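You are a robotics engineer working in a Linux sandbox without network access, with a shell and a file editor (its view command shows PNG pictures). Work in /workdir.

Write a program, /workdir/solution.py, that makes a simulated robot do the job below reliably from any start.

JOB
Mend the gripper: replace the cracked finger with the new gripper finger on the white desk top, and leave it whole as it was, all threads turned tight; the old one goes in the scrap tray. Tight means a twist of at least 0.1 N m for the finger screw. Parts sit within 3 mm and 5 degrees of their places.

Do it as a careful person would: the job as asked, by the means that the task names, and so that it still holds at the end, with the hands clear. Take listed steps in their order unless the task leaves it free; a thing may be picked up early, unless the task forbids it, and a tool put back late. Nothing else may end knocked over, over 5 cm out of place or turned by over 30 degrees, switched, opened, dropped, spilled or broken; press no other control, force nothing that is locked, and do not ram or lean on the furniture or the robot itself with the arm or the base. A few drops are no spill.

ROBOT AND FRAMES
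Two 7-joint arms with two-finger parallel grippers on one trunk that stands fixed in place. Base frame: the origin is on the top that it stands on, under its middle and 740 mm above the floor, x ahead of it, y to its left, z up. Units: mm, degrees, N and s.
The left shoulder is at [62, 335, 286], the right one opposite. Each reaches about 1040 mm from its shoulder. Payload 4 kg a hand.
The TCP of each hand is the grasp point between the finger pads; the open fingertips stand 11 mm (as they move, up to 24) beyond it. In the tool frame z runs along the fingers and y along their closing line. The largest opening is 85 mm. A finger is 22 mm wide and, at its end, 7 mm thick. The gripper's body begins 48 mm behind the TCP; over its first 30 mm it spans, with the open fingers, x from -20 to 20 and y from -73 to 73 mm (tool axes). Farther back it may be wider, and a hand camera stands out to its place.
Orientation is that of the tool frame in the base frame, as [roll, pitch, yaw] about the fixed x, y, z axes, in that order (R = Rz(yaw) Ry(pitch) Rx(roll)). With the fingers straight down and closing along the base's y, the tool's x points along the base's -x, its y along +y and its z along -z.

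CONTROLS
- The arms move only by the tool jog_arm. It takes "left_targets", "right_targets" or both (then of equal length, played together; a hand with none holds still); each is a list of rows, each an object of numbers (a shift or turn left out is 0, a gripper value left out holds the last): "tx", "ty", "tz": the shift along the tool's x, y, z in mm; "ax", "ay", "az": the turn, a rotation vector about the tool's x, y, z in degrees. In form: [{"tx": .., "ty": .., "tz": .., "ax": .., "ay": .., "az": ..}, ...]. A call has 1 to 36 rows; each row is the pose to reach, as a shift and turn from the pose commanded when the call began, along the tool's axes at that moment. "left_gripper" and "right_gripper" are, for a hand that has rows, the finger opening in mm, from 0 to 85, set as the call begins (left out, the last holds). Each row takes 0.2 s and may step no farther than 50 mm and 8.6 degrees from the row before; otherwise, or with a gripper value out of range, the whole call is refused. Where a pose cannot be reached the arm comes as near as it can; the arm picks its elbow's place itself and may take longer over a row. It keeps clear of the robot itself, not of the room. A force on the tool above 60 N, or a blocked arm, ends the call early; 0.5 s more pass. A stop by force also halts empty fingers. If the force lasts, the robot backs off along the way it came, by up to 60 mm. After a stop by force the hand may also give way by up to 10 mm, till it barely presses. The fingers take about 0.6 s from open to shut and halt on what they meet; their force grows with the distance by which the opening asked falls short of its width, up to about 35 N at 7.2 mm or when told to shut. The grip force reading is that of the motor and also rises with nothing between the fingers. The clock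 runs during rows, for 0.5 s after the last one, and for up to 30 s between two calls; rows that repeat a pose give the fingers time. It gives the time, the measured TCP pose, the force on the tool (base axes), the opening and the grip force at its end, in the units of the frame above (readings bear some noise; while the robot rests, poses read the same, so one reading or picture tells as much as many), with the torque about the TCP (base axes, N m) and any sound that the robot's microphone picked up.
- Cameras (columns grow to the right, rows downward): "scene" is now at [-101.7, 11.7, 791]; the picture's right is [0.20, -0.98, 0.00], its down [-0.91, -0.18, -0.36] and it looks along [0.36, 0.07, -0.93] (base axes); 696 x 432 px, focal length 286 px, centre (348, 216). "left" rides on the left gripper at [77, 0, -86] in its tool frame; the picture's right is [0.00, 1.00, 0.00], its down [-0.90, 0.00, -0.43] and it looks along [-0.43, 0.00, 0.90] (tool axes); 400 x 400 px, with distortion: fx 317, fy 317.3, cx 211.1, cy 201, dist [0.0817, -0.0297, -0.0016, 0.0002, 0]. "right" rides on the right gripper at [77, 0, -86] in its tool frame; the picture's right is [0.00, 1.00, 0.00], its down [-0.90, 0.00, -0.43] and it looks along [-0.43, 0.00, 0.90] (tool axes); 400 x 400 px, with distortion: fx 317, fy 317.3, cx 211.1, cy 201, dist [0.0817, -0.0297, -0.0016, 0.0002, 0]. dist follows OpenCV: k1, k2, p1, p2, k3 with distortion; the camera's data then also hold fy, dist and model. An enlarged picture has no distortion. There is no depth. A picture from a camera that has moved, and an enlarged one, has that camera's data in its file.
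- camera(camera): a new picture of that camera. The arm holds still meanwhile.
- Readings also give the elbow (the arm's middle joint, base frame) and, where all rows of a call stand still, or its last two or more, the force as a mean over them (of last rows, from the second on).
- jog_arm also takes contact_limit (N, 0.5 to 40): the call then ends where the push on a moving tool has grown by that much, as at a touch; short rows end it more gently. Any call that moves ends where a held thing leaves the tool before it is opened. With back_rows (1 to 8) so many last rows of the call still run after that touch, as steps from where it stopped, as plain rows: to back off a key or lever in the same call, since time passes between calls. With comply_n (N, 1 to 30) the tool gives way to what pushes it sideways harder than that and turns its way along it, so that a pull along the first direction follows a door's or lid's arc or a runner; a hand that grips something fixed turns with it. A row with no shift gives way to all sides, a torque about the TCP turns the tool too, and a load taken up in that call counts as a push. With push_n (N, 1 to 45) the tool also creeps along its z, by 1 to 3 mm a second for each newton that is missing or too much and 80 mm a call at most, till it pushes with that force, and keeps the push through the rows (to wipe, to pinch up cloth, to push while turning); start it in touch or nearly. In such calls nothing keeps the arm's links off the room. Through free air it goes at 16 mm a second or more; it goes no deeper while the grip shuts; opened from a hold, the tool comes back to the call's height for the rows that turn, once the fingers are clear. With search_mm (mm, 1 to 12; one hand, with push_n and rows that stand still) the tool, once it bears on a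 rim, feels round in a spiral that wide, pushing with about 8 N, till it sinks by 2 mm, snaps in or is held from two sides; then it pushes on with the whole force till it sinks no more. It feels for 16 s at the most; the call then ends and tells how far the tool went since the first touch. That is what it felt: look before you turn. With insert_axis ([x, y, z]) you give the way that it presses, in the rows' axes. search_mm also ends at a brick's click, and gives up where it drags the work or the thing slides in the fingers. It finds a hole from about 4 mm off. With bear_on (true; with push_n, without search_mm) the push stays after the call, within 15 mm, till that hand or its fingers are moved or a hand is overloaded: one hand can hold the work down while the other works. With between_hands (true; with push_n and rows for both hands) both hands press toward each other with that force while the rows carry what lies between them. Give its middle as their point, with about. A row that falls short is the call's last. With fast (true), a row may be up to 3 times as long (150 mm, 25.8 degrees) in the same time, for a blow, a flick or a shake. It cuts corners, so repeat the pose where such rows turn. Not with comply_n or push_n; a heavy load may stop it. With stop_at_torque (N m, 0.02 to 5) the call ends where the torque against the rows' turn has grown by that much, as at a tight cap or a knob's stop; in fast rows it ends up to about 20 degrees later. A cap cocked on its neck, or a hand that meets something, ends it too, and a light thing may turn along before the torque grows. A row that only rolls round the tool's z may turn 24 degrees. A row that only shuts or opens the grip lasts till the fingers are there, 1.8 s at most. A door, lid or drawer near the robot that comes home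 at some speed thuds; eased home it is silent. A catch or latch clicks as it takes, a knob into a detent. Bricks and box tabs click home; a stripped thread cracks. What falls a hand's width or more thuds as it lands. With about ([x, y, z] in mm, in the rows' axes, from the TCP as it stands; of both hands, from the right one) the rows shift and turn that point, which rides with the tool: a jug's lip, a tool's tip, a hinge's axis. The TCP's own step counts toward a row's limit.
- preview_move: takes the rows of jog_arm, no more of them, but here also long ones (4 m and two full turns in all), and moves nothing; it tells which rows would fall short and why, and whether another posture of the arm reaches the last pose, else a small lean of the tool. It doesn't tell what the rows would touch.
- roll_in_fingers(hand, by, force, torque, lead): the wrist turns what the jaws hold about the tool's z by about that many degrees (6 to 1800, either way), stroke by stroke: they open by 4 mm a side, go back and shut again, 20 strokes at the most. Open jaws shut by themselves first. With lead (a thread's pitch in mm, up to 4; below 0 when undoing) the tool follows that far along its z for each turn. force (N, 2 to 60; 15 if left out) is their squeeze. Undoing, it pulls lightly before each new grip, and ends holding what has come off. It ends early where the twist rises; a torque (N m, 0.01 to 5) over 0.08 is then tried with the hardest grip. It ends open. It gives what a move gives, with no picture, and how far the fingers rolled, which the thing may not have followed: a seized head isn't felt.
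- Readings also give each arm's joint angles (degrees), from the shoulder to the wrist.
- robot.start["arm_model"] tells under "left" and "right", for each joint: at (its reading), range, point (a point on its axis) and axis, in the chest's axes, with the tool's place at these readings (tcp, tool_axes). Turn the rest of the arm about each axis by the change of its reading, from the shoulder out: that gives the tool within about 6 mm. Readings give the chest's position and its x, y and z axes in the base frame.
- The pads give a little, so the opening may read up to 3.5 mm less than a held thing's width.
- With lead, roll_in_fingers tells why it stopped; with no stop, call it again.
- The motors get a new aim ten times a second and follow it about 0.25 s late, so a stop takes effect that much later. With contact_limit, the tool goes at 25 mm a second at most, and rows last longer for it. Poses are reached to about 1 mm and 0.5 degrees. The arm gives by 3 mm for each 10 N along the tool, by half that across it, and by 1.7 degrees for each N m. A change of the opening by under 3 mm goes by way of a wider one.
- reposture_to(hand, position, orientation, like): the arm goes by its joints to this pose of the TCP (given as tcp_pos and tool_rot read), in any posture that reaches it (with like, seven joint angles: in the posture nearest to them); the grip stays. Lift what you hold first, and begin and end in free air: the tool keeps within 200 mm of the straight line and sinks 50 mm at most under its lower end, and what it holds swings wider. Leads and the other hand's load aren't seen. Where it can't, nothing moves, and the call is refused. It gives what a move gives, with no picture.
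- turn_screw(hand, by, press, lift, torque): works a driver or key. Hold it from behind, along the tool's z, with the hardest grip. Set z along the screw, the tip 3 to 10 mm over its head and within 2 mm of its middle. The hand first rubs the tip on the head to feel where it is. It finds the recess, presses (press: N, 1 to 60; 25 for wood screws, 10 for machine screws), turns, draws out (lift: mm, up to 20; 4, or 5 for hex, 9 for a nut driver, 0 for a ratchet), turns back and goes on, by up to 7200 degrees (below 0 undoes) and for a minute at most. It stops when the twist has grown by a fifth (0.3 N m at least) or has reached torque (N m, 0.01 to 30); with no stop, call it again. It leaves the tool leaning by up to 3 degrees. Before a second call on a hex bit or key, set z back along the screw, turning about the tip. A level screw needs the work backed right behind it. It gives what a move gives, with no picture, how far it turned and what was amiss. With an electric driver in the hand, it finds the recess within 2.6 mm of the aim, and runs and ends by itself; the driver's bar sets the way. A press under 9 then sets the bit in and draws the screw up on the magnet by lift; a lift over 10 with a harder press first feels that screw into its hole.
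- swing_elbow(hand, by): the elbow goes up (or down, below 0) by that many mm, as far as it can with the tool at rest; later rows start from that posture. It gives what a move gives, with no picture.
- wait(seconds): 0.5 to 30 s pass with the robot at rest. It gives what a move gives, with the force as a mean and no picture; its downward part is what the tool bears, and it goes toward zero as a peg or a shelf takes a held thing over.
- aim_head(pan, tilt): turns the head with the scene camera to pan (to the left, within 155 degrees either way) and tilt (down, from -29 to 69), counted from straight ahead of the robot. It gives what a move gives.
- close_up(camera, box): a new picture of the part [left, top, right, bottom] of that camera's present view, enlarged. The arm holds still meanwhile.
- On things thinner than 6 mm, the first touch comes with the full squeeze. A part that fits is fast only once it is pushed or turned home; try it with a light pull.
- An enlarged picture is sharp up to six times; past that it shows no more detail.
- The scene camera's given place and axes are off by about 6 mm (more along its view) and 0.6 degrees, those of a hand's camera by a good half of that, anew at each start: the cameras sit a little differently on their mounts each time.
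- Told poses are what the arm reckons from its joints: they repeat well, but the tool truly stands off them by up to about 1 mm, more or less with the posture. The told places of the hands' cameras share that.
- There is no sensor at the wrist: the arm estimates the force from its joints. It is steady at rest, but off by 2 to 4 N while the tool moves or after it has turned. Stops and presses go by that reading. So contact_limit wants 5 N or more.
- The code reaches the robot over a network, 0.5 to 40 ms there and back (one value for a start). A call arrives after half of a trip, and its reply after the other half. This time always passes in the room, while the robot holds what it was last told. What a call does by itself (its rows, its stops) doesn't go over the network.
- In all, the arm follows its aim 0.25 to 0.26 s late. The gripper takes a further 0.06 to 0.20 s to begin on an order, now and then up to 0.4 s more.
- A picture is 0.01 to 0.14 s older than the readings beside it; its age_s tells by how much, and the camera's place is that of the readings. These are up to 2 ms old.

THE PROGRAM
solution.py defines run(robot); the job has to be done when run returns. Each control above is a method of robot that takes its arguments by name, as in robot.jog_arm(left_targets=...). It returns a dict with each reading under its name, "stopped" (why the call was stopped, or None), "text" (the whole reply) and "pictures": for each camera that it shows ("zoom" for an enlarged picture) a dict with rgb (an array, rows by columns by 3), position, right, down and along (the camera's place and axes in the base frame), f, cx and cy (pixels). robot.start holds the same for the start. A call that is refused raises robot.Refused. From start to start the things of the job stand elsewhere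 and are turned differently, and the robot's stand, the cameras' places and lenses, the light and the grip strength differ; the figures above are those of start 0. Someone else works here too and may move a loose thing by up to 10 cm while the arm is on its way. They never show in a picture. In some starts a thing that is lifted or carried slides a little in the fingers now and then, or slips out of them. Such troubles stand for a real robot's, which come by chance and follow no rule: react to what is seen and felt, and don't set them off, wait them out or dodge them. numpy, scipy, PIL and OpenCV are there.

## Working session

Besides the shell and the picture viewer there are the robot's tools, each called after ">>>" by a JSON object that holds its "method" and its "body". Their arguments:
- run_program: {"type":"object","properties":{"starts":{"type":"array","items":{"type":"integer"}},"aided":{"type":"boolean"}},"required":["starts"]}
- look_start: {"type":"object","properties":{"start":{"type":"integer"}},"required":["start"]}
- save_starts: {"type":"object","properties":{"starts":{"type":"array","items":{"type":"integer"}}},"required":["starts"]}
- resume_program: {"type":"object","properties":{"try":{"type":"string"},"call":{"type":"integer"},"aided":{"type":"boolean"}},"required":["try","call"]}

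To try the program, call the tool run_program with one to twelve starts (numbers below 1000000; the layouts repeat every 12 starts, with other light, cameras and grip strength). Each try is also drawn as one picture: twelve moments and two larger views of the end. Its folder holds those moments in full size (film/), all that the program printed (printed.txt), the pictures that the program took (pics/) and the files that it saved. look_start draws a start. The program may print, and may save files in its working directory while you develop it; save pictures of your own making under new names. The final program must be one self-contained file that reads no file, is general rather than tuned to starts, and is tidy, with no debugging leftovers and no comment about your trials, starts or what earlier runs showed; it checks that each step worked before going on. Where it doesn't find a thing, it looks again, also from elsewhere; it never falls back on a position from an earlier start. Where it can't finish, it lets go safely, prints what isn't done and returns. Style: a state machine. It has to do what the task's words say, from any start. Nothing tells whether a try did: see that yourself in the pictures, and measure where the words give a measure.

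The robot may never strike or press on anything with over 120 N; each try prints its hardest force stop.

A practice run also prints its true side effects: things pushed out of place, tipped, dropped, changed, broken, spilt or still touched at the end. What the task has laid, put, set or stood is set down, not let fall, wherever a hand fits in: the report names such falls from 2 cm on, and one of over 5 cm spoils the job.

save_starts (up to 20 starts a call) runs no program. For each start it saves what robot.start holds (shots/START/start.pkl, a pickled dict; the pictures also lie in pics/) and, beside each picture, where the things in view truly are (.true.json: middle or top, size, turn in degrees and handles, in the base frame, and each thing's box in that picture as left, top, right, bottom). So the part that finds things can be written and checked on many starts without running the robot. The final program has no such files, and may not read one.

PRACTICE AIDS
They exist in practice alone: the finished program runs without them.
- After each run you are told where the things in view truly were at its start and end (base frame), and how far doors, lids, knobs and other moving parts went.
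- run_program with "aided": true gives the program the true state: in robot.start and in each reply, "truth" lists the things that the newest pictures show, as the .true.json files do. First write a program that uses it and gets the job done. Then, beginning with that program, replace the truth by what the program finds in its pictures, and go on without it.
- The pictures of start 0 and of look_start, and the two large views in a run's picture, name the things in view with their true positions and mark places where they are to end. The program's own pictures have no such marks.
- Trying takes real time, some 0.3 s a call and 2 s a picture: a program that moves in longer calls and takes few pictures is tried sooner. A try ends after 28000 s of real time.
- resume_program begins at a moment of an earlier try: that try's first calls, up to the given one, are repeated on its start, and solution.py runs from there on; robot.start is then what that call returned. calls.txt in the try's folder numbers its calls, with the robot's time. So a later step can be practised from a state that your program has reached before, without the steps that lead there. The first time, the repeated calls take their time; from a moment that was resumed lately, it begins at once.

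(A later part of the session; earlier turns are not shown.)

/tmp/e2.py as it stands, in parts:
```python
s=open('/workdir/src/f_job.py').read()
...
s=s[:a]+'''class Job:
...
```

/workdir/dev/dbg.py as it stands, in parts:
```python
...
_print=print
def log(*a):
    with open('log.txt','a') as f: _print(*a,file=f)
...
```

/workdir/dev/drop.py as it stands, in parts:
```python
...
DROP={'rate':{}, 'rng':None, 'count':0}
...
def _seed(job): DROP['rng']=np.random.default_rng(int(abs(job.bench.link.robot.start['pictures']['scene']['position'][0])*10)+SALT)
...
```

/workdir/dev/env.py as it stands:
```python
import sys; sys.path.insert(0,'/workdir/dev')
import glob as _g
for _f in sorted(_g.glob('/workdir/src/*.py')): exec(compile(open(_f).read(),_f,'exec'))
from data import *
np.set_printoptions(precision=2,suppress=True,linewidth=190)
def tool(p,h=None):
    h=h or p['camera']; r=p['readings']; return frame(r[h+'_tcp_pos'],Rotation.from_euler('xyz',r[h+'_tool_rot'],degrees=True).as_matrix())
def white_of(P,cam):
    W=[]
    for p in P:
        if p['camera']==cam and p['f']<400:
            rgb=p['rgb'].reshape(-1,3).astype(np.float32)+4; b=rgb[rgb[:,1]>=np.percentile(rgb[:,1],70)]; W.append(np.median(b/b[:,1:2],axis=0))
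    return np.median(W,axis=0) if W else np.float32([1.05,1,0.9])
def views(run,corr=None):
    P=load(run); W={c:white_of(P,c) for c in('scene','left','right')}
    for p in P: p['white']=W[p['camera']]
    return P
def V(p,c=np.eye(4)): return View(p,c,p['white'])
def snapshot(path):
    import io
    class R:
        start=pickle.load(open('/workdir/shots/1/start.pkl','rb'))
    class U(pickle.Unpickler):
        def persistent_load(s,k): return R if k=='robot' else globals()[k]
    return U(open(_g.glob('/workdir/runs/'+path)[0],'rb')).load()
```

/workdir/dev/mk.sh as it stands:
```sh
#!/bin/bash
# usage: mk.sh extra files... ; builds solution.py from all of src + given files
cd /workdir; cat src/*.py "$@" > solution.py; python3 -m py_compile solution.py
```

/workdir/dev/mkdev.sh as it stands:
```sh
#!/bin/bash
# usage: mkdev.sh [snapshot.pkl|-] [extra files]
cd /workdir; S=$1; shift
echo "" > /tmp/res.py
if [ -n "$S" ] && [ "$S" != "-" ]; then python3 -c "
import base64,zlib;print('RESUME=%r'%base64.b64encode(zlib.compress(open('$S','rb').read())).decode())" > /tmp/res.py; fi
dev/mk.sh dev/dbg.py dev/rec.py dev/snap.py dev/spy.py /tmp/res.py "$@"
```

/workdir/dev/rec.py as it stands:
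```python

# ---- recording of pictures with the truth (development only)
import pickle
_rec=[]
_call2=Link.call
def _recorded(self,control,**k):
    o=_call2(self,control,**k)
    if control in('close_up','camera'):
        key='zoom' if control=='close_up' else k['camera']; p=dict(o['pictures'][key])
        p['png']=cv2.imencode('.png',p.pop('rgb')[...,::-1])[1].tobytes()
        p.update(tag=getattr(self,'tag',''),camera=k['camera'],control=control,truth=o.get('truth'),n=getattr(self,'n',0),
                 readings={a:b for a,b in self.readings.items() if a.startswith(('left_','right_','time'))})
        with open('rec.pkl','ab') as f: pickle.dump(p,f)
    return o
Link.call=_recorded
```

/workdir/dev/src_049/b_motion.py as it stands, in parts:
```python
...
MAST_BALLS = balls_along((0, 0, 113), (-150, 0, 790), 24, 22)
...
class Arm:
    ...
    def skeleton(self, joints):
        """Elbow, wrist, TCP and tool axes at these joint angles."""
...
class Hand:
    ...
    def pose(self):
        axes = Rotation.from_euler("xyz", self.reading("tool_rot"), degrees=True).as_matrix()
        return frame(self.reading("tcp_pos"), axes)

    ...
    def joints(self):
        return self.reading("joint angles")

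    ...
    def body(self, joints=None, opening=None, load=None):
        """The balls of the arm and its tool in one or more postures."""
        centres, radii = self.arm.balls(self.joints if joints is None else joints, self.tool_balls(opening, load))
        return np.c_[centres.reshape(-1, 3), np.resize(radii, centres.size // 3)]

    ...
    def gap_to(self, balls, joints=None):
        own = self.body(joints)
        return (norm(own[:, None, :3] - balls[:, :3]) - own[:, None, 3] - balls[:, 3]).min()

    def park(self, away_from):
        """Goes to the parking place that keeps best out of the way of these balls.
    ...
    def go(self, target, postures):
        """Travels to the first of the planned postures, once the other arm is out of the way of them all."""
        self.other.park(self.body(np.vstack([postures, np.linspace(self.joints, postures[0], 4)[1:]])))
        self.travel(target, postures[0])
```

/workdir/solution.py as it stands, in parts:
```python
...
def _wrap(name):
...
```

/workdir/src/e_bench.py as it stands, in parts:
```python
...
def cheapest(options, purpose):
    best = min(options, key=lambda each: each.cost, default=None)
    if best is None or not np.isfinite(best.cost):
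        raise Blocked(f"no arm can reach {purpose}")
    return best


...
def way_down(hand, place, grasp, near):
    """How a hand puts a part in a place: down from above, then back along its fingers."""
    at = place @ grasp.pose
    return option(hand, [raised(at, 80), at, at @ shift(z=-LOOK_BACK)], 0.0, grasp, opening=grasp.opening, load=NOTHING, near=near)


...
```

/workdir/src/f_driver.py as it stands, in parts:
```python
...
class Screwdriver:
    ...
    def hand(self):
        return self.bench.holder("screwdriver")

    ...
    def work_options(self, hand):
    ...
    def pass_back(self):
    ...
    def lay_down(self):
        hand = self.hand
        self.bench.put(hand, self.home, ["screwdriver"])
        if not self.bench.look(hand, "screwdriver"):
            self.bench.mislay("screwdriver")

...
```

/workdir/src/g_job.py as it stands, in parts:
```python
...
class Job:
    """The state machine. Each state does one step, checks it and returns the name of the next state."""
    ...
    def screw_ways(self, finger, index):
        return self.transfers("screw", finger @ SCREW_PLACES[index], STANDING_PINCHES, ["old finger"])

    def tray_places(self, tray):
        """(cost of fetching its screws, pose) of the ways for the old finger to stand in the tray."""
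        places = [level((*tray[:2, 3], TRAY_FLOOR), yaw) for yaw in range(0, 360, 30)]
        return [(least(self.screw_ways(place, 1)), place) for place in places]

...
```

View /workdir/pics/m.png

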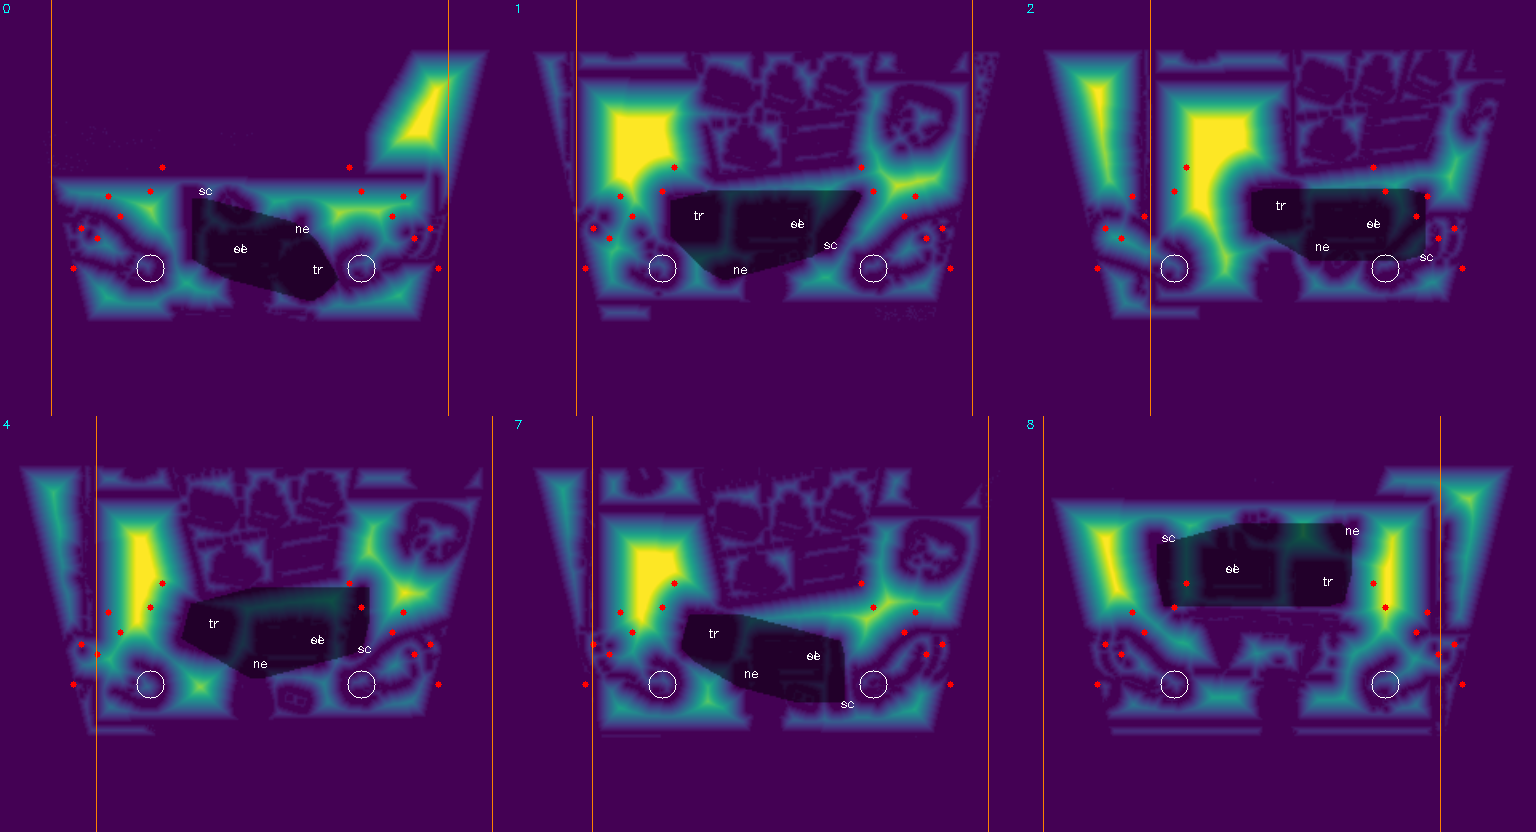

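```bash
cd /workdir; cat > dev/x3.py <<'E'

SALT=1
def PATCH(job):
    _seed(job); DROP['rate']={'screwdriver':1.0}
    def undo(self):
        b=self.bench; hand=self.driver.hand; other=hand.other
        self.visits.clear()
        if DROP['count']>=3 or b.link.readings['time_s']>480:
            DROP['rate']={}; self.driver.pass_back(); self.driver.lay_down(); print('ASTRAY',self.driver.astray); return 'done'
        best=cheapest(self.driver.work_options(hand),'x'); hand.go(best.poses[0],best.joints)
        ways=[w for _,p in self.tray_places(b.places['tray']) for w in self.screw_ways(p,1) if w.hand is other and np.isfinite(w.cost)]
        hand.park(other.body(cheapest(ways,'x').joints) if ways else other.body())
        hand.go(best.poses[0],best.joints)
        return 'pass_driver_back'
    Job.undo_screws=undo; _wrap('undo_screws')
E
cat >> dev/dbg.py <<'E'
def print(*a):
    log(*a); s=' '.join(map(str,a))
    if not s.startswith(('CAL','AIM','== rise','== survey','== calib','== recover','== find_lost','FOUND seat','FOUND tray','== count','== leave','== inspect','== scrap','== fit','== align','== set_')): _print(s[:190])
E
dev/mkdev.sh - dev/drop.py dev/x3.py
```

```text
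(no output)
```

>>> {"method": "run_program", "body": {"starts": [48,50,57,64,58,54], "aided": true}}

```text
start 48: the program ran to its end; ended at 366 s after 213 calls; force stops 0; side effects: gr driver on the floor; picture: runs/052_start48/film.png
truly, at the start (base frame, mm): gripper finger middle [174.0, -121.0, 35.0], turned 86.0 degrees; gripper finger middle [110.0, -29.0, 109.0], turned -90.0 degrees; cracked finger middle [110.0, 69.0, 109.0], turned 90.0 degrees; scrap tray top [45.0, -176.0, 4.0], turned 39.0 degrees; screw holder middle [247.0, 50.0, 7.0], turned 54.0 degrees
truly, at the end (base frame, mm): gripper finger middle [174.0, -121.0, 35.0], turned 86.0 degrees; gripper finger middle [110.0, -29.0, 109.0], turned -90.0 degrees; finger screw middle [110.0, -27.0, 77.0], turned 90.0 degrees; finger screw middle [110.0, -49.0, 77.0], turned 90.0 degrees; cracked finger middle [110.0, 69.0, 109.0], turned 90.0 degrees; scrap tray top [45.0, -176.0, 4.0], turned 39.0 degrees
FOUND new finger [ 176.7 -101.9    0. ] yaw 84.8 tilt 0 z [0. 0. 1.] truth [([174.0, -121.0, 35.0], 86.0, 0)]
FOUND screwdriver [298.4 193.7  17.7] yaw 176.8 tilt 3 z [-0.05  0.    1.  ] truth []
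== pick_driver call 37 t 80 cpu 6
GOT screwdriver left DRIVER_GRASPS[30] op 27.2 at [294.2 179.1  17.7] yaw 178.5 tilt 3 stopover False
== pass_driver call 48 t 104 cpu 7
== undo_screws call 57 t 124 cpu 8
DROP screwdriver at [ 310.4 -108.8  483. ]
undo_screws: the screwdriver has slipped out of the fingers
find_lost: the screwdriver is nowhere to be seen
find_lost: the screwdriver is nowhere to be seen
find_lost: the screwdriver is nowhere to be seen
== give_up call 212 t 364 cpu 23
Not done: undo the screws; put the cracked finger in the scrap tray; fit the new finger; align the new finger; put both screws in the new finger; tighten both screws; check that both screws 
end call 213 t 366.5

start 50: the program ran to its end; ended at 342 s after 166 calls; force stops 0; side effects: none; picture: runs/052_start50/film.png
truly, at the start (base frame, mm): gripper finger middle [116.0, -109.0, 35.0], turned -176.0 degrees; gripper finger middle [190.0, -171.0, 109.0], turned 90.0 degrees; cracked finger middle [190.0, -269.0, 109.0], turned -90.0 degrees; scrap tray top [246.0, 14.0, 4.0], turned -85.0 degrees; safety goggles middle [530.0, -660.0, 37.0], turned -105.0 degrees; leaflet middle [485.0, -238.0, 133.0], turned -83.0 degrees; scrap tray middle [246.0, 14.0, 14.0], turned -85.0 degrees; cross screwdriver middle [189.0, -438.0, 15.0], turned -2.0 degrees
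truly, at the end (base frame, mm): gripper finger middle [116.0, -109.0, 35.0], turned -176.0 degrees; gripper finger middle [190.0, -171.0, 109.0], turned 90.0 degrees; finger screw middle [190.0, -151.0, 77.0], turned -90.0 degrees; finger screw middle [190.0, -267.0, 77.0], turned -90.0 degrees; finger screw middle [190.0, -289.0, 77.0], turned -90.0 degrees; cracked finger middle [190.0, -269.0, 109.0], turned -90.0 degrees; scrap tray top [246.0, 14.0, 4.0], turned -85.0 degrees; cross screwdriver middle [190.0, -434.0, 11.0], turned 1.0 degrees
[]
   REFUSED reposture_to reposture_to was refused: it found no way there; nothing moved
   REFUSED reposture_to reposture_to was refused: it found no way there; nothing moved
   REFUSED reposture_to reposture_to was refused: it found no way there; nothing moved
   REFUSED reposture_to reposture_to was refused: it found no way there; nothing moved
== pick_driver call 42 t 83 cpu 7
GOT screwdriver left DRIVER_GRASPS[2] op 26.3 at [  85.9 -433.3   17.7] yaw -2.1 tilt 3 stopover False
== pass_driver call 52 t 105 cpu 9
== undo_screws call 63 t 132 cpu 9
DROP screwdriver at [ 245.3 -376.5  389. ]
undo_screws: the screwdriver has slipped out of the fingers
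FIT 0.95 [ 243.62 -586.9    22.26] [-0.13  0.99 -0.11]
FOUND screwdriver [ 243.7 -587.3   17.7] yaw 97.3 tilt 3 z [-0.01  0.05  1.  ] truth [([227.0, -486.0, 13.0], 101.0, 79)]
== pick_driver call 82 t 171 cpu 12
GOT screwdriver left DRIVER_GRASPS[41] op 24.4 at [ 246.  -587.3   17.7] yaw 98.2 tilt 3 stopover False
== pass_driver call 94 t 195 cpu 14
== undo_screws call 105 t 224 cpu 15
== pass_driver_back call 110 t 248 cpu 16
== lay_driver call 118 t 265 cpu 17
DROP screwdriver at [ 183.6 -425.9  115.9]
lay_driver: the screwdriver has slipped out of the fingers
FIT 0.96 [ 128.88 -544.71   16.92] [ 0.89  0.46 -0.05]
FOUND screwdriver [ 128.9 -544.7   17.7] yaw 27.4 tilt 3 z [0.05 0.02 1.  ] truth [([217.0, -495.0, 11.0], 31.0, 115)]
== pick_driver call 139 t 301 cpu 19
GOT screwdriver left DRIVER_GRASPS[26] op 24.1 at [ 126.1 -545.1   17.7] yaw 27.3 tilt 3 stopover False
== pass_driver call 151 t 322 cpu 21
pass_driver: no clear way for the left arm
== pass_driver call 152 t 325 cpu 21
pass_driver: no clear way for the left arm
== pass_driver call 152 t 325 cpu 21
pass_driver: no clear way for the left arm
== pass_driver call 152 t 325 cpu 21
pass_driver: no clear way for the left arm
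== pass_driver call 152 t 325 cpu 21
pass_driver: no clear way for the left arm
== pass_driver call 152 t 325 cpu 21
pass_driver: no clear way for the left arm
== pass_driver call 152 t 325 cpu 22
pass_driver: no clear way for the left arm
== pass_driver call 152 t 325 cpu 22
pass_driver: no clear way for the left arm
== give_up call 152 t 325 cpu 22
== lay_driver call 152 t 325 cpu 22
== give_up call 161 t 338 cpu 22
Not done: undo the screws; put the cracked finger in the scrap tray; fit the new finger; align the new finger; put both screws in the new finger; tighten both screws; check that both screws 
end call 162 t 341.8

start 57: the program ran to its end; ended at 500 s after 244 calls; force stops 0; side effects: none; picture: runs/052_start57/film.png
truly, at the start (base frame, mm): gripper finger middle [98.0, 194.0, 35.0], turned 15.0 degrees; gripper finger middle [190.0, 29.0, 109.0], turned 90.0 degrees; cracked finger middle [190.0, -69.0, 109.0], turned -90.0 degrees; scrap tray top [243.0, 173.0, 4.0], turned -105.0 degrees; leaflet middle [460.0, -114.0, 133.0], turned -98.0 degrees; tape measure middle [760.0, 440.0, 33.0], turned 115.0 degrees; cross screwdriver middle [210.0, -186.0, 15.0], turned -13.0 degrees; scrap tray middle [243.0, 173.0, 14.0], turned -105.0 degrees
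truly, at the end (base frame, mm): gripper finger middle [98.0, 194.0, 35.0], turned 15.0 degrees; gripper finger middle [190.0, 29.0, 109.0], turned 90.0 degrees; finger screw middle [190.0, -67.0, 77.0], turned -90.0 degrees; finger screw middle [190.0, -89.0, 77.0], turned -90.0 degrees; cracked finger middle [190.0, -69.0, 109.0], turned -90.0 degrees; scrap tray top [243.0, 173.0, 4.0], turned -105.0 degrees; cross screwdriver middle [207.0, -183.0, 8.0], turned -15.0 degrees; leaflet middle [460.0, -115.0, 133.0], turned -98.0 degrees; screw holder middle [91.0, 98.0, 7.0], turned -104.0 degrees; safety goggles middle [530.0, -460.0, 37.0], turned -105.0 degrees; scrap tray middle [243.0, 173.0, 14.0], turned -105.0 degrees
ewdriver [258.6 -39.9  17.7] yaw 76.2 tilt 3 z [0.01 0.05 1.  ] truth [([283.0, 59.0, 15.0], 76.0, 0)]
== pick_driver call 77 t 159 cpu 14
GOT screwdriver right DRIVER_GRASPS[4] op 27.9 at [257.7 -42.9  17.7] yaw 75.7 tilt 3 stopover False
== pass_driver call 88 t 179 cpu 16
DROP screwdriver at [217.9  12.2 336.8]
pass_driver: the screwdriver has slipped out of the fingers
FIT 0.98 [290.51  -8.81  12.82] [-0.34  0.92  0.2 ]
FOUND screwdriver [290.5  -8.8  12.8] yaw 110.5 tilt 11 z [ 0.07 -0.18  0.98] truth [([260.0, 86.0, 28.0], 107.0, 101)]
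== pick_driver call 104 t 207 cpu 18
GOT screwdriver right DRIVER_GRASPS[144] op 29.3 at [290.5  -8.8  12.8] yaw 110.5 tilt 11 stopover [380.  150.1  17.7] yaw 90.0 tilt 3
== stop_over call 113 t 241 cpu 31
== pick_driver call 121 t 256 cpu 31
GOT screwdriver right DRIVER_GRASPS[0] op 24.3 at [380.9 144.9  17.7] yaw 90.2 tilt 3 stopover False
== pass_driver call 131 t 267 cpu 33
DROP screwdriver at [249.2 145.9 199.5]
pass_driver: the screwdriver has slipped out of the fingers
FIT 0.91 [330.07 113.95  49.11] [-0.94  0.34 -0.09]
FOUND screwdriver [330.1 113.9  49.1] yaw 160.3 tilt 5 z [-0.09  0.03  1.  ] truth [([237.0, 152.0, 37.0], 157.0, 100)]
== pick_driver call 148 t 295 cpu 35
GOT screwdriver right DRIVER_GRASPS[0] op 23.9 at [330.1 113.9  49.1] yaw 160.3 tilt 5 stopover [443.6 116.4  17.7] yaw 135.0 tilt 3
== stop_over call 157 t 333 cpu 53
== pick_driver call 164 t 343 cpu 53
GOT screwdriver right DRIVER_GRASPS[0] op 24.3 at [447.6 113.5  17.7] yaw 134.6 tilt 3 stopover False
== pass_driver call 174 t 353 cpu 55
DROP screwdriver at [207.8  54.1 226.3]
pass_driver: the screwdriver has slipped out of the fingers
FIT 0.96 [305.33  29.51   8.32] [-0.78 -0.08  0.63]
FOUND screwdriver [305.3  29.5   8.3] yaw -174.2 tilt 39 z [0.62 0.06 0.78] truth [([226.0, 18.0, 68.0], -169.0, 84)]
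== pick_driver call 190 t 378 cpu 57
GOT screwdriver right DRIVER_GRASPS[160] op 29.6 at [305.3  29.5   8.3] yaw -174.2 tilt 39 stopover [443.6 116.4  17.7] yaw 135.0 tilt 3
== stop_over call 198 t 410 cpu 76
== pick_driver call 205 t 423 cpu 76
GOT screwdriver right DRIVER_GRASPS[0] op 24.3 at [446.7 113.5  17.7] yaw 134.8 tilt 3 stopover False
== pass_driver call 215 t 435 cpu 78
== undo_screws call 224 t 455 cpu 78
ASTRAY False
Not done: undo the screws; put the cracked finger in the scrap tray; fit the new finger; align the new finger; put both screws in the new finger; tighten both screws; check that both screws 
end call 244 t 500.0

start 64: the program ran to its end; ended at 206 s after 99 calls; force stops 0; side effects: none; picture: runs/052_start64/film.png
truly, at the start (base frame, mm): gripper finger middle [113.0, 12.0, 35.0], turned -32.0 degrees; gripper finger middle [190.0, -71.0, 109.0], turned 90.0 degrees; cracked finger middle [190.0, -169.0, 109.0], turned -90.0 degrees; scrap tray top [238.0, 148.0, 4.0], turned -106.0 degrees; leaflet middle [470.0, -38.0, 133.0], turned -80.0 degrees; safety goggles middle [530.0, -560.0, 37.0], turned -105.0 degrees; cross screwdriver middle [261.0, -330.0, 15.0], turned -7.0 degrees; leaflet middle [841.0, -120.0, 133.0], turned 90.0 degrees; scrap tray middle [238.0, 148.0, 14.0], turned -106.0 degrees
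truly, at the end (base frame, mm): gripper finger middle [113.0, 12.0, 35.0], turned -32.0 degrees; gripper finger middle [190.0, -71.0, 109.0], turned 90.0 degrees; finger screw middle [190.0, -73.0, 77.0], turned -90.0 degrees; finger screw middle [190.0, -51.0, 77.0], turned -90.0 degrees; finger screw middle [190.0, -167.0, 77.0], turned -90.0 degrees; finger screw middle [190.0, -189.0, 77.0], turned -90.0 degrees; cracked finger middle [190.0, -169.0, 109.0], turned -90.0 degrees; scrap tray top [238.0, 148.0, 4.0], turned -106.0 degrees; cross screwdriver middle [92.0, -525.0, 8.0], turned -52.0 degrees; screw holder middle [13.0, -127.0, 7.0], turned -108.0 degrees; safety goggles middle [530.0, -560.0, 37.0], turned -105.0 degrees
FOUND new finger [106.2  15.3   0. ] yaw -30.5 tilt 0 z [0. 0. 1.] truth [([113.0, 12.0, 35.0], -32.0, 0)]
FOUND screwdriver [ 152.9 -307.4   18. ] yaw -8.2 tilt 3 z [ 0.05 -0.01  1.  ] truth [([261.0, -330.0, 15.0], -7.0, 0)]
== pick_driver call 37 t 81 cpu 7
GOT screwdriver left DRIVER_GRASPS[0] op 27.1 at [ 157.5 -316.9   17.7] yaw -7.5 tilt 3 stopover False
== pass_driver call 49 t 104 cpu 9
   REFUSED reposture_to reposture_to was refused: it found no way there; nothing moved
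== undo_screws call 60 t 133 cpu 9
DROP screwdriver at [ 217.1 -522.1  457.8]
undo_screws: the screwdriver has slipped out of the fingers
FIT 0.97 [ 106.75 -354.86   21.3 ] [ 0.24 -0.96 -0.11]
FOUND screwdriver [ 106.7 -354.5   17.7] yaw -76.0 tilt 3 z [ 0.01 -0.05  1.  ] truth [([135.0, -453.0, 13.0], -72.0, 79)]
== pick_driver call 81 t 178 cpu 12
GOT screwdriver left DRIVER_GRASPS[12] op 24.4 at [ 104.7 -353.7   17.7] yaw -75.8 tilt 3 stopover False
== pass_driver call 93 t 200 cpu 13
   REFUSED reposture_to reposture_to was refused: it found no way there; nothing moved
DROP screwdriver at [ 130.  -435.9  110. ]
pass_driver: the screwdriver has slipped out of the fingers
find_lost: no clear way for the left arm
find_lost: no clear way for the left arm
find_lost: no clear way for the left arm
find_lost: no clear way for the left arm
find_lost: no clear way for the left arm
find_lost: no clear way for the left arm
find_lost: no clear way for the left arm
== give_up call 97 t 206 cpu 14
give_up: no clear way for the left arm
== give_up call 97 t 206 cpu 14
give_up: no clear way for the left arm
== give_up call 97 t 206 cpu 14
give_up: no clear way for the left arm
== give_up call 97 t 206 cpu 14
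give_up: no clear way for the left arm
== give_up call 97 t 206 cpu 14
give_up: no clear way for the left arm
== give_up call 97 t 206 cpu 14
give_up: no clear way for the left arm
== give_up call 97 t 206 cpu 14
give_up: no clear way for the left arm
== give_up call 97 t 206 cpu 14
give_up: no clear way for the left arm
Not done: undo the screws; put the cracked finger in the scrap tray; fit the new finger; align the new finger; put both screws in the new finger; tighten both screws; check that both screws 
end call 97 t 205.7

start 58: the program ran to its end; ended at 446 s after 237 calls; force stops 0; side effects: gr driver on the floor; picture: runs/052_start58/film.png
truly, at the start (base frame, mm): gripper finger middle [193.0, -88.0, 35.0], turned 63.0 degrees; gripper finger middle [110.0, -29.0, 109.0], turned -90.0 degrees; cracked finger middle [110.0, 69.0, 109.0], turned 90.0 degrees; scrap tray top [41.0, -184.0, 4.0], turned -178.0 degrees; screw holder middle [266.0, -21.0, 7.0], turned 93.0 degrees
truly, at the end (base frame, mm): gripper finger middle [193.0, -88.0, 35.0], turned 63.0 degrees; gripper finger middle [110.0, -29.0, 109.0], turned -90.0 degrees; finger screw middle [110.0, -27.0, 77.0], turned 90.0 degrees; finger screw middle [110.0, -49.0, 77.0], turned 90.0 degrees; finger screw middle [110.0, 67.0, 77.0], turned 90.0 degrees; finger screw middle [110.0, 89.0, 77.0], turned 90.0 degrees; cracked finger middle [110.0, 69.0, 109.0], turned 90.0 degrees; scrap tray top [41.0, -184.0, 4.0], turned -178.0 degrees
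FOUND new finger [198.9 -97.6   0. ] yaw 64.5 tilt 0 z [0. 0. 1.] truth [([193.0, -88.0, 35.0], 63.0, 0)]
FOUND screwdriver [325.8 265.7  17.7] yaw -148.5 tilt 3 z [-0.04 -0.03  1.  ] truth [([233.0, 220.0, 15.0], -148.0, 0)]
== pick_driver call 38 t 88 cpu 6
GOT screwdriver left DRIVER_GRASPS[12] op 26.4 at [322.  274.5  17.7] yaw -148.8 tilt 3 stopover False
== pass_driver call 49 t 111 cpu 8
== undo_screws call 58 t 131 cpu 8
DROP screwdriver at [144.8  20.5 407.6]
undo_screws: the screwdriver has slipped out of the fingers
FIT 0.98 [ 60.56 235.46  21.04] [ 0.76 -0.64 -0.1 ]
FOUND screwdriver [ 60.3 235.7  17.7] yaw -39.9 tilt 3 z [ 0.04 -0.03  1.  ] truth [([137.0, 170.0, 8.0], -40.0, 173)]
== pick_driver call 76 t 165 cpu 10
GOT screwdriver left DRIVER_GRASPS[42] op 26.4 at [ 57.6 236.3  17.7] yaw -39.4 tilt 3 stopover False
== pass_driver call 86 t 178 cpu 12
== undo_screws call 97 t 200 cpu 13
DROP screwdriver at [ 330.5 -223.6  438.5]
undo_screws: the screwdriver has slipped out of the fingers
find_lost: the screwdriver is nowhere to be seen
find_lost: the screwdriver is nowhere to be seen
find_lost: the screwdriver is nowhere to be seen
== give_up call 236 t 443 cpu 27
Not done: undo the screws; put the cracked finger in the scrap tray; fit the new finger; align the new finger; put both screws in the new finger; tighten both screws; check that both screws 
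end call 237 t 445.9

start 54: the program ran to its end; ended at 515 s after 240 calls; force stops 0; side effects: none; picture: runs/052_start54/film.png
truly, at the start (base frame, mm): gripper finger middle [126.0, 57.0, 35.0], turned -124.0 degrees; gripper finger middle [190.0, -71.0, 109.0], turned 90.0 degrees; cracked finger middle [190.0, -169.0, 109.0], turned -90.0 degrees; scrap tray top [253.0, 94.0, 4.0], turned 113.0 degrees; leaflet middle [499.0, -184.0, 133.0], turned -101.0 degrees; safety goggles middle [530.0, -560.0, 37.0], turned -105.0 degrees; cross screwdriver middle [226.0, -271.0, 15.0], turned -25.0 degrees; leaflet middle [841.0, -120.0, 133.0], turned 90.0 degrees; scrap tray middle [253.0, 94.0, 14.0], turned 113.0 degrees
truly, at the end (base frame, mm): gripper finger middle [80.0, 78.0, 12.0], turned -140.0 degrees; gripper finger middle [190.0, -71.0, 109.0], turned 90.0 degrees; finger screw middle [190.0, -73.0, 77.0], turned -90.0 degrees; finger screw middle [190.0, -51.0, 77.0], turned -90.0 degrees; finger screw middle [190.0, -167.0, 77.0], turned -90.0 degrees; finger screw middle [190.0, -189.0, 77.0], turned -90.0 degrees; cracked finger middle [190.0, -169.0, 109.0], turned -90.0 degrees; scrap tray top [256.0, 100.0, 4.0], turned 112.0 degrees; leaflet middle [499.0, -184.0, 133.0], turned -101.0 degrees
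[296.4 303.6  17.7] yaw -45.0 tilt 3
== stop_over call 207 t 458 cpu 74
   REFUSED reposture_to reposture_to was refused: it found no way there; nothing moved
   REFUSED reposture_to reposture_to was refused: it found no way there; nothing moved
   REFUSED reposture_to reposture_to was refused: it found no way there; nothing moved
   REFUSED reposture_to reposture_to was refused: it found no way there; nothing moved
stop_over: no clear way for the right arm
== stop_over call 210 t 465 cpu 74
   REFUSED reposture_to reposture_to was refused: it found no way there; nothing moved
   REFUSED reposture_to reposture_to was refused: it found no way there; nothing moved
   REFUSED reposture_to reposture_to was refused: it found no way there; nothing moved
   REFUSED reposture_to reposture_to was refused: it found no way there; nothing moved
stop_over: no clear way for the right arm
== stop_over call 213 t 470 cpu 74
   REFUSED reposture_to reposture_to was refused: it found no way there; nothing moved
stop_over: no clear way for the right arm
== stop_over call 213 t 470 cpu 74
   REFUSED reposture_to reposture_to was refused: it found no way there; nothing moved
stop_over: no clear way for the right arm
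== stop_over call 213 t 470 cpu 74
   REFUSED reposture_to reposture_to was refused: it found no way there; nothing moved
stop_over: no clear way for the right arm
== stop_over call 213 t 470 cpu 74
   REFUSED reposture_to reposture_to was refused: it found no way there; nothing moved
stop_over: no clear way for the right arm
== stop_over call 213 t 470 cpu 74
   REFUSED reposture_to reposture_to was refused: it found no way there; nothing moved
stop_over: no clear way for the right arm
== stop_over call 213 t 470 cpu 74
   REFUSED reposture_to reposture_to was refused: it found no way there; nothing moved
stop_over: no clear way for the right arm
== give_up call 213 t 470 cpu 74
== lay_driver call 213 t 470 cpu 74
lay_driver: the hands cannot meet to pass the screwdriver
== give_up call 213 t 470 cpu 93
== lay_driver call 213 t 470 cpu 93
lay_driver: the hands cannot meet to pass the screwdriver
== give_up call 213 t 470 cpu 109
== lay_driver call 213 t 470 cpu 109
lay_driver: the hands cannot meet to pass the screwdriver
== give_up call 213 t 470 cpu 126
Not done: undo the screws; put the cracked finger in the scrap tray; fit the new finger; align the new finger; put both screws in the new finger; tighten both screws; check that both screws 
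end call 222 t 514.9
```

```bash
cd /workdir; for r in 48 58; do echo "--- $r"; grep -E "repos|DROP|^==" runs/052_start$r/log.txt | grep -B7 "DROP" | cut -c1-200 | tail -12; done; echo; grep -E "^ +(14[5-9]|15[0-3]) |REFUSED" runs/052_start50/log.txt | cut -c1-220; echo; grep -E "^ +(9[0-7]) " runs/052_start64/log.txt | cut -c1-220;  echo; grep -E "^(DROP|FIT|GOT|[a-z_]+:)|^ +(20[3-9]|21[0-3]) " runs/052_start54/log.txt | cut -c1-200 | head -40
```

```text
--- 48
  51 repos t 113.1 r [239.2, -67.8, 326.0] [-153.2, 43.8, -24.0] F [0.2, -0.8, -1.5] op 56.4 0.0 q [13, 6, 3, 119, -47, 81, -26] like [11, 6, 0, 119, -47, 81, -27]  
== undo_screws call 57 t 124 cpu 8
  58 repos t 128.3 l [292.9, 169.6, 449.8] [-177.3, 12.8, -110.0] F [-6.5, -0.6, 1.5] op 46.4 0.1 q [49, -2, 1, 84, 13, 102, 64] like [48, -2, 0, 84, 13, 102, 64]  
  59 repos t 132.3 l [299.8, 329.9, 429.9] [-179.9, 0.0, -0.1] F [-4.0, -1.9, 2.1] op 46.4 0.1 q [2, -10, 2, 93, 0, 97, 0] like [0, -10, 0, 93, 0, 97, 0]  
  60 repos t 135.1 r [134.0, 13.8, 436.0] [-156.3, 16.6, 37.7] F [-1.0, 0.4, -1.4] op 33.2 40.5 q [48, 7, -6, 82, -27, 98, -23] like [54, 7, 0, 83, -28, 98, -22]  
  61 repos t 137.4 r [108.9, 77.1, 319.4] [179.8, -0.1, 90.2] F [-1.4, 0.6, 0.5] op 33.2 40.9 q [81, 14, -3, 88, 1, 78, 6] like [83, 14, 0, 88, 0, 78, 7]  
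  62 repos t 140.3 r [310.4, -108.8, 483.1] [179.8, -0.1, 45.0] F [-2.4, 1.3, -1.2] op 33.2 40.4 q [44, 4, 3, 70, 0, 106, 4] like [42, 4, 0, 70, 0, 106, 3]  
DROP screwdriver at [ 310.4 -108.8  483. ]
--- 58
  60 repos t 139.8 l [299.8, 329.8, 430.3] [180.0, 0.0, -0.3] F [-5.7, -0.4, 2.9] op 46.9 0.0 q [3, -10, 2, 93, 0, 97, 0] like [0, -10, 0, 93, 0, 97, 0]  
  61 repos t 142.4 r [144.5, 20.4, 408.7] [-145.9, 0.8, 63.6] F [1.8, 2.5, 1.9] op 28.8 24.7 q [44, 8, -5, 89, -32, 93, 15] like [48, 7, -1, 90, -32, 93, 16]  
DROP screwdriver at [144.8  20.5 407.6]
--
  88 repos t 182.2 l [220.5, 28.6, 239.5] [-154.2, 75.2, 76.2] F [-0.1, 1.9, -3.1] op 26.4 24.8 q [0, 41, -15, 122, -55, 78, -27] like [0, 40, -15, 123, -55, 77, -27]  
  90 repos t 185.7 r [315.2, -155.6, 553.7] [166.3, -11.2, 63.7] F [3.8, 3.4, 2.3] op 56.1 0.2 q [38, -7, -4, 70, 8, 102, 23] like [43, -7, 0, 70, 9, 102, 22]  
  91 repos t 189.1 r [170.5, -50.9, 343.3] [147.5, -14.0, 129.3] F [2.5, 2.9, 0.2] op 56.1 0.1 q [94, -26, 8, 128, 25, 48, 27] like [97, -26, 9, 128, 26, 49, 24]  
== undo_screws call 97 t 200 cpu 13
  98 repos t 203.3 l [300.3, 330.0, 430.5] [-179.9, 0.0, 0.0] F [-0.7, -0.5, -0.6] op 46.4 0.0 q [-1, -10, 0, 93, 0, 97, 0] like [0, -10, 0, 93, 0, 97, 0]  
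  99 repos t 206.9 r [111.5, 78.4, 319.8] [-179.8, 0.1, 90.1] F [1.0, -0.2, -2.0] op 28.8 24.7 q [82, 14, -1, 87, 0, 78, 7] like [83, 14, 0, 87, 0, 78, 7]  
  100 repos t 210.8 r [330.5, -223.6, 438.5] [179.9, 0.1, 23.2] F [2.0, -0.3, -4.9] op 28.8 25.0 q [22, -3, 0, 85, 0, 98, 2] like [21, -3, 0, 85, 0, 98, 2]  
DROP screwdriver at [ 330.5 -223.6  438.5]

   REFUSED reposture_to reposture_to was refused: it found no way there; nothing moved
   REFUSED reposture_to reposture_to was refused: it found no way there; nothing moved
   REFUSED reposture_to reposture_to was refused: it found no way there; nothing moved
   REFUSED reposture_to reposture_to was refused: it found no way there; nothing moved
  145 jog_a t 315.6 l [203.5, -458.8, 90.9] [151.7, 10.9, 22.5] F [-1.0, -2.6, -1.1] op 45.9 0.1 q [78, 60, 1, 56, -10, 35, -97]   
  146 close_up left t None
  147 jog_a t 316.4 l [204.9, -478.8, 60.5] [151.3, 11.0, 23.0] F [-0.2, -2.8, 0.0] op 45.9 0.1 q [79, 65, 2, 50, -10, 34, -98]   
  148 jog_a t 318.6 l [205.7, -494.1, 34.2] [151.4, 11.0, 23.0] F [-0.1, 1.8, 5.9] op 45.9 0.1 q [79, 70, 2, 45, -10, 36, -98]   
  149 jog_a t 320.2 l [206.0, -494.4, 31.7] [151.4, 10.9, 23.0] F [0.6, 1.2, 2.6] op 24.1 43.1 q [79, 70, 2, 44, -10, 36, -98]   
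  150 jog_a t 321.3 l [205.2, -493.7, 46.1] [151.6, 10.9, 23.0] F [0.6, 2.5, -0.9] op 24.1 42.6 q [79, 69, 2, 44, -10, 37, -98]   
  151 jog_a t 322.5 l [205.5, -494.2, 109.2] [151.6, 10.9, 23.0] F [0.4, 0.0, -1.0] op 24.1 41.9 q [80, 65, 3, 42, -10, 44, -99]   
  152 repos t 324.6 r [299.2, -330.1, 429.9] [179.8, 0.0, -0.2] F [2.2, 3.3, -1.4] op 55.1 0.0 q [-1, -10, 0, 93, 0, 97, 0] like [0, -10, 0, 93, 0, 97, 0]  
  153 repos t 327.6 r [285.4, -460.2, 429.7] [-179.8, 0.1, -30.0] F [3.2, 4.4, 0.0] op 55.1 0.0 q [-28, -7, 2, 91, 0, 97, 0] like [-30, -7, 0, 90, 0, 97, 0]  

  90 jog_a t 196.1 l [129.9, -436.4, 29.7] [165.8, -11.5, -72.2] F [-0.6, 0.6, 0.9] op 45.9 0.1 q [79, 71, -1, 37, -13, 59, 0]   
  91 jog_a t 197.7 l [130.1, -436.4, 29.8] [165.9, -11.5, -72.2] F [-0.7, 0.9, -0.1] op 24.4 27.6 q [79, 71, -1, 37, -13, 59, 0]   
  92 jog_a t 198.8 l [131.3, -436.4, 44.2] [166.0, -11.8, -72.4] F [-0.2, 0.3, -4.1] op 24.1 27.7 q [79, 70, -1, 37, -13, 60, 0]   
  93 jog_a t 199.9 l [126.3, -438.9, 117.9] [165.7, -12.3, -72.4] F [-1.7, 0.2, 4.0] op 24.8 27.6 q [80, 66, -1, 32, -12, 68, -3]   
  94 repos t 202.1 r [299.9, -329.4, 429.8] [180.0, 0.1, 0.1] F [-2.1, -0.6, 1.2] op 20.1 0.1 q [0, -10, 0, 93, 0, 97, 0] like [0, -10, 0, 93, 0, 97, 0]  
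  95 jog_a t 203.5 l [130.0, -435.9, 110.0] [166.0, -11.6, -72.3] F [-1.1, 1.8, -1.6] op 38.9 0.0 q [79, 67, -1, 32, -12, 68, -3]   
  96 jog_a t 204.6 l [130.0, -435.9, 110.0] [166.0, -11.6, -72.3] F [-1.5, 1.5, -1.6] op 0.0 22.8 q [79, 67, -1, 32, -12, 68, -3]   
  97 jog_a t 205.7 l [130.0, -435.9, 110.0] [166.0, -11.6, -72.3] F [-1.6, 1.1, -1.3] op 20.1 0.0 q [79, 67, -1, 32, -12, 68, -3]   

GOT screwdriver left DRIVER_GRASPS[0] op 27.4 at [ 130.8 -226.6   17.7] yaw -25.5 tilt 3 stopover False
DROP screwdriver at [178.8  12.9 268.3]
pass_driver: the screwdriver has slipped out of the fingers
FIT 0.92 [300.09  10.63  51.28] [-0.93  0.26 -0.25]
GOT screwdriver left DRIVER_GRASPS[72] op 32.6 at [300.1  10.6  51.3] yaw 164.3 tilt 14 stopover [320.  -50.1  17.7] yaw -90.0 tilt 3
GOT screwdriver left DRIVER_GRASPS[0] op 27.4 at [323.1 -48.2  17.7] yaw -89.8 tilt 3 stopover False
DROP screwdriver at [194.6 -38.5 311.9]
undo_screws: the screwdriver has slipped out of the fingers
FIT 0.97 [286.49 -12.14  21.73] [-0.98  0.15 -0.11]
GOT screwdriver right DRIVER_GRASPS[224] op 5.9 at [291.8  -3.6  17.7] yaw 177.8 tilt 3 stopover [380.   30.1  17.7] yaw 90.0 tilt 3
GOT screwdriver left DRIVER_GRASPS[0] op 27.8 at [381.4  31.   17.7] yaw 90.7 tilt 3 stopover False
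DROP screwdriver at [176.3  27.6 258.9]
lay_driver: the screwdriver has slipped out of the fingers
FIT 0.98 [202.7  254.93  16.98] [-0.24 -0.97 -0.08]
  203 jog_a t 452.8 r [200.6, 234.7, 64.3] [179.9, 0.0, 75.2] F [-0.4, -1.6, -0.4] op 55.5 0.1 q [75, 50, -1, 75, 1, 55, -2]   
  204 jog_a t 455.1 r [200.3, 235.0, 31.9] [179.9, 0.0, 75.2] F [0.3, -0.5, 1.6] op 55.5 0.0 q [75, 53, -1, 76, 1, 51, -2]   
  205 jog_a t 456.1 r [200.2, 235.1, 31.9] [180.0, 0.0, 75.2] F [1.0, -0.4, 1.8] op 33.3 27.4 q [75, 53, -1, 76, 1, 51, -2]   
GOT screwdriver right DRIVER_GRASPS[71] op 33.3 at [205.9 256.2  18.2] yaw -105.0 tilt 3 stopover [296.4 303.6  17.7] yaw -45.0 tilt 3
  206 jog_a t 457.0 r [200.1, 234.9, 48.1] [179.9, -0.1, 75.2] F [1.2, -0.4, -2.8] op 33.3 26.2 q [75, 52, -1, 75, 1, 53, -2]   
  207 jog_a t 458.1 r [200.6, 234.9, 112.1] [-180.0, -0.2, 75.2] F [0.8, 1.4, -1.0] op 33.3 27.2 q [75, 47, -2, 72, 2, 61, -2]   
  208 repos t 460.9 r [275.9, 180.1, 232.0] [-180.0, 0.1, 104.7] F [1.2, -1.3, 0.4] op 33.3 26.7 q [66, 37, -1, 68, 1, 75, 37] like [67, 36, 0, 69, 0, 75, 38]  
  209 repos t 463.3 r [230.0, 149.8, 230.9] [179.7, 0.1, 75.6] F [1.4, 0.6, 0.1] op 33.3 27.1 q [70, 31, 0, 79, 0, 70, 5] like [71, 30, 0, 80, 0, 70, 5]  
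  210 repos t 464.7 r [201.4, 235.2, 191.1] [179.7, -0.1, 75.6] F [0.9, 0.0, -1.6] op 33.3 27.0 q [76, 42, 0, 66, 1, 72, -1] like [76, 42, 0, 66, 0, 72, -1]  
stop_over: no clear way for the right arm
  211 repos t 466.2 r [203.1, 234.4, 270.7] [179.8, -0.1, 75.5] F [0.7, 0.7, -1.1] op 33.3 26.8 q [75, 40, -1, 56, 1, 85, -1] like [76, 40, 0, 55, 0, 85, 0]  
  212 repos t 467.5 r [231.5, 149.2, 310.7] [179.8, -0.1, 75.5] F [1.2, 1.4, 0.2] op 33.3 26.4 q [69, 28, -2, 69, 1, 83, 5] like [70, 28, 0, 69, 0, 83, 5]  
  213 repos t 469.9 r [275.0, 179.8, 274.3] [-180.0, 0.0, 105.1] F [0.6, -0.1, 1.1] op 33.3 26.7 q [66, 35, -3, 63, 2, 82, 37] like [67, 35, 0, 63, 0, 82, 38]  
stop_over: no clear way for the right arm
stop_over: no clear way for the right arm
stop_over: no clear way for the right arm
stop_over: no clear way for the right arm
stop_over: no clear way for the right arm
stop_over: no clear way for the right arm
stop_over: no clear way for the right arm
lay_driver: the hands cannot meet to pass the screwdriver
lay_driver: the hands cannot meet to pass the screwdriver
lay_driver: the hands cannot meet to pass the screwdriver
```

```bash
cd /workdir; ls runs/052_start54/snap* | tail -14; grep -E "^ +(19[0-9]|20[0-2]) repos" runs/052_start54/log.txt | cut -c1-220; grep -n -i "refus" runs/052_start54/calls.txt | head -5 | cut -c1-400; tail -3 runs/052_start54/calls.txt | cut -c1-300; cat > dev/q1.py <<'E'
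exec(open('/workdir/dev/env.py').read())
job=snapshot(sys.argv[1]); b=job.bench
for h in b.hands: print(h.name,h.pose[:3,3],h.joints.round(),h.held)
h=[h for h in b.hands if h.held][0]
w=way_down(h,h.stopover,h.grasp,[h.held]); print(w.cost,w.poses[0][:3,3],w.joints[0].round(),'gap other',h.gap_to(h.other.body(),w.joints[0]),'gap col',h.gap_to(h.other.arm.column,w.joints[0]),'mast',h.gap_to(MAST_BALLS,w.joints[0]))
print(h.arm.skeleton(w.joints[0])[:2],h.other.arm.skeleton(h.other.joints)[:2])
E
python3 dev/q1.py '052_start54/snap_0210_stop_over.pkl'; grep -c REFUSED runs/04[56]*/log.txt runs/05*/log.txt | grep -v ":0"
```

```text
runs/052_start54/snap_0152_pass_driver.pkl
runs/052_start54/snap_0161_undo_screws.pkl
runs/052_start54/snap_0168_pass_driver_back.pkl
runs/052_start54/snap_0178_lay_driver.pkl
runs/052_start54/snap_0181_recover.pkl
runs/052_start54/snap_0182_find_lost.pkl
runs/052_start54/snap_0195_pick_driver.pkl
runs/052_start54/snap_0207_stop_over.pkl
runs/052_start54/snap_0210_recover.pkl
runs/052_start54/snap_0210_stop_over.pkl
runs/052_start54/snap_0213_give_up.pkl
runs/052_start54/snap_0213_lay_driver.pkl
runs/052_start54/snap_0213_recover.pkl
runs/052_start54/snap_0213_stop_over.pkl
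  190 repos t 403.2 l [182.6, 173.4, 359.5] [-179.8, -0.2, -0.4] F [6.7, 3.2, -8.4] op 20.0 0.0 q [49, -16, -2, 110, 0, 86, -51] like [52, -16, 0, 110, 0, 86, -52]  
  192 repos t 408.2 l [198.1, 84.1, 360.4] [179.9, 0.0, -89.9] F [6.2, 2.4, -8.1] op 20.0 0.0 q [62, -4, 1, 101, 0, 84, 30] like [61, -4, 0, 101, 0, 83, 29]  
  194 repos t 414.4 l [192.3, 190.5, 360.1] [-179.9, -0.1, 180.0] F [5.2, 2.6, -2.6] op 20.0 0.0 q [47, -17, 0, 110, 0, 86, 134] like [47, -17, 0, 110, 0, 87, 133]  
  196 repos t 442.6 l [377.6, 291.0, 429.9] [179.8, 0.0, -6.9] F [9.6, 4.5, -8.2] op 20.0 0.2 q [14, 1, 8, 83, 0, 96, 0] like [7, 1, 0, 83, 0, 96, 0]  
  197 repos t 446.3 r [405.5, -284.9, 454.5] [179.4, -0.1, 8.3] F [-0.7, 0.7, -0.5] op 55.5 0.0 q [3, 6, -6, 74, 1, 101, 0] like [8, 5, 0, 74, 0, 101, 0]  
  198 repos t 450.1 r [197.1, 233.9, 161.3] [179.9, 0.1, 76.2] F [0.4, 0.6, 0.1] op 55.5 0.1 q [76, 44, -1, 69, 1, 68, -1] like [76, 43, 0, 69, 0, 68, 0]  
220 510.5 s jog_arm
221 512.1 s reposture_to
222 514.9 s reposture_to
left [377.6 291.2 429.8] [14.  1.  8. 83. -0. 96.  0.] None
right [201.4 235.2 191.1] [76. 42. -0. 66.  1. 72. -1.] screwdriver
4.097042534690154 [311.98 288.02 111.56] [68. 60.  0. 45.  0. 76. 67.] gap other 6.425484720242885 gap col 115.90943649475918 mast 168.42280359741986
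(array([196.98,   5.96, 499.45]), array([311.98, 288.02, 421.56])) (array([ 65.71, 328.59, 706.86]), array([376.54, 294.21, 739.22]))
runs/045_start50/log.txt:27
runs/045_start54/log.txt:17
runs/046_start50/log.txt:4
runs/046_start53/log.txt:1
runs/046_start59/log.txt:1
runs/046_start63/log.txt:6
runs/051_start64/log.txt:1
runs/052_start50/log.txt:4
runs/052_start54/log.txt:18
runs/052_start64/log.txt:2
```

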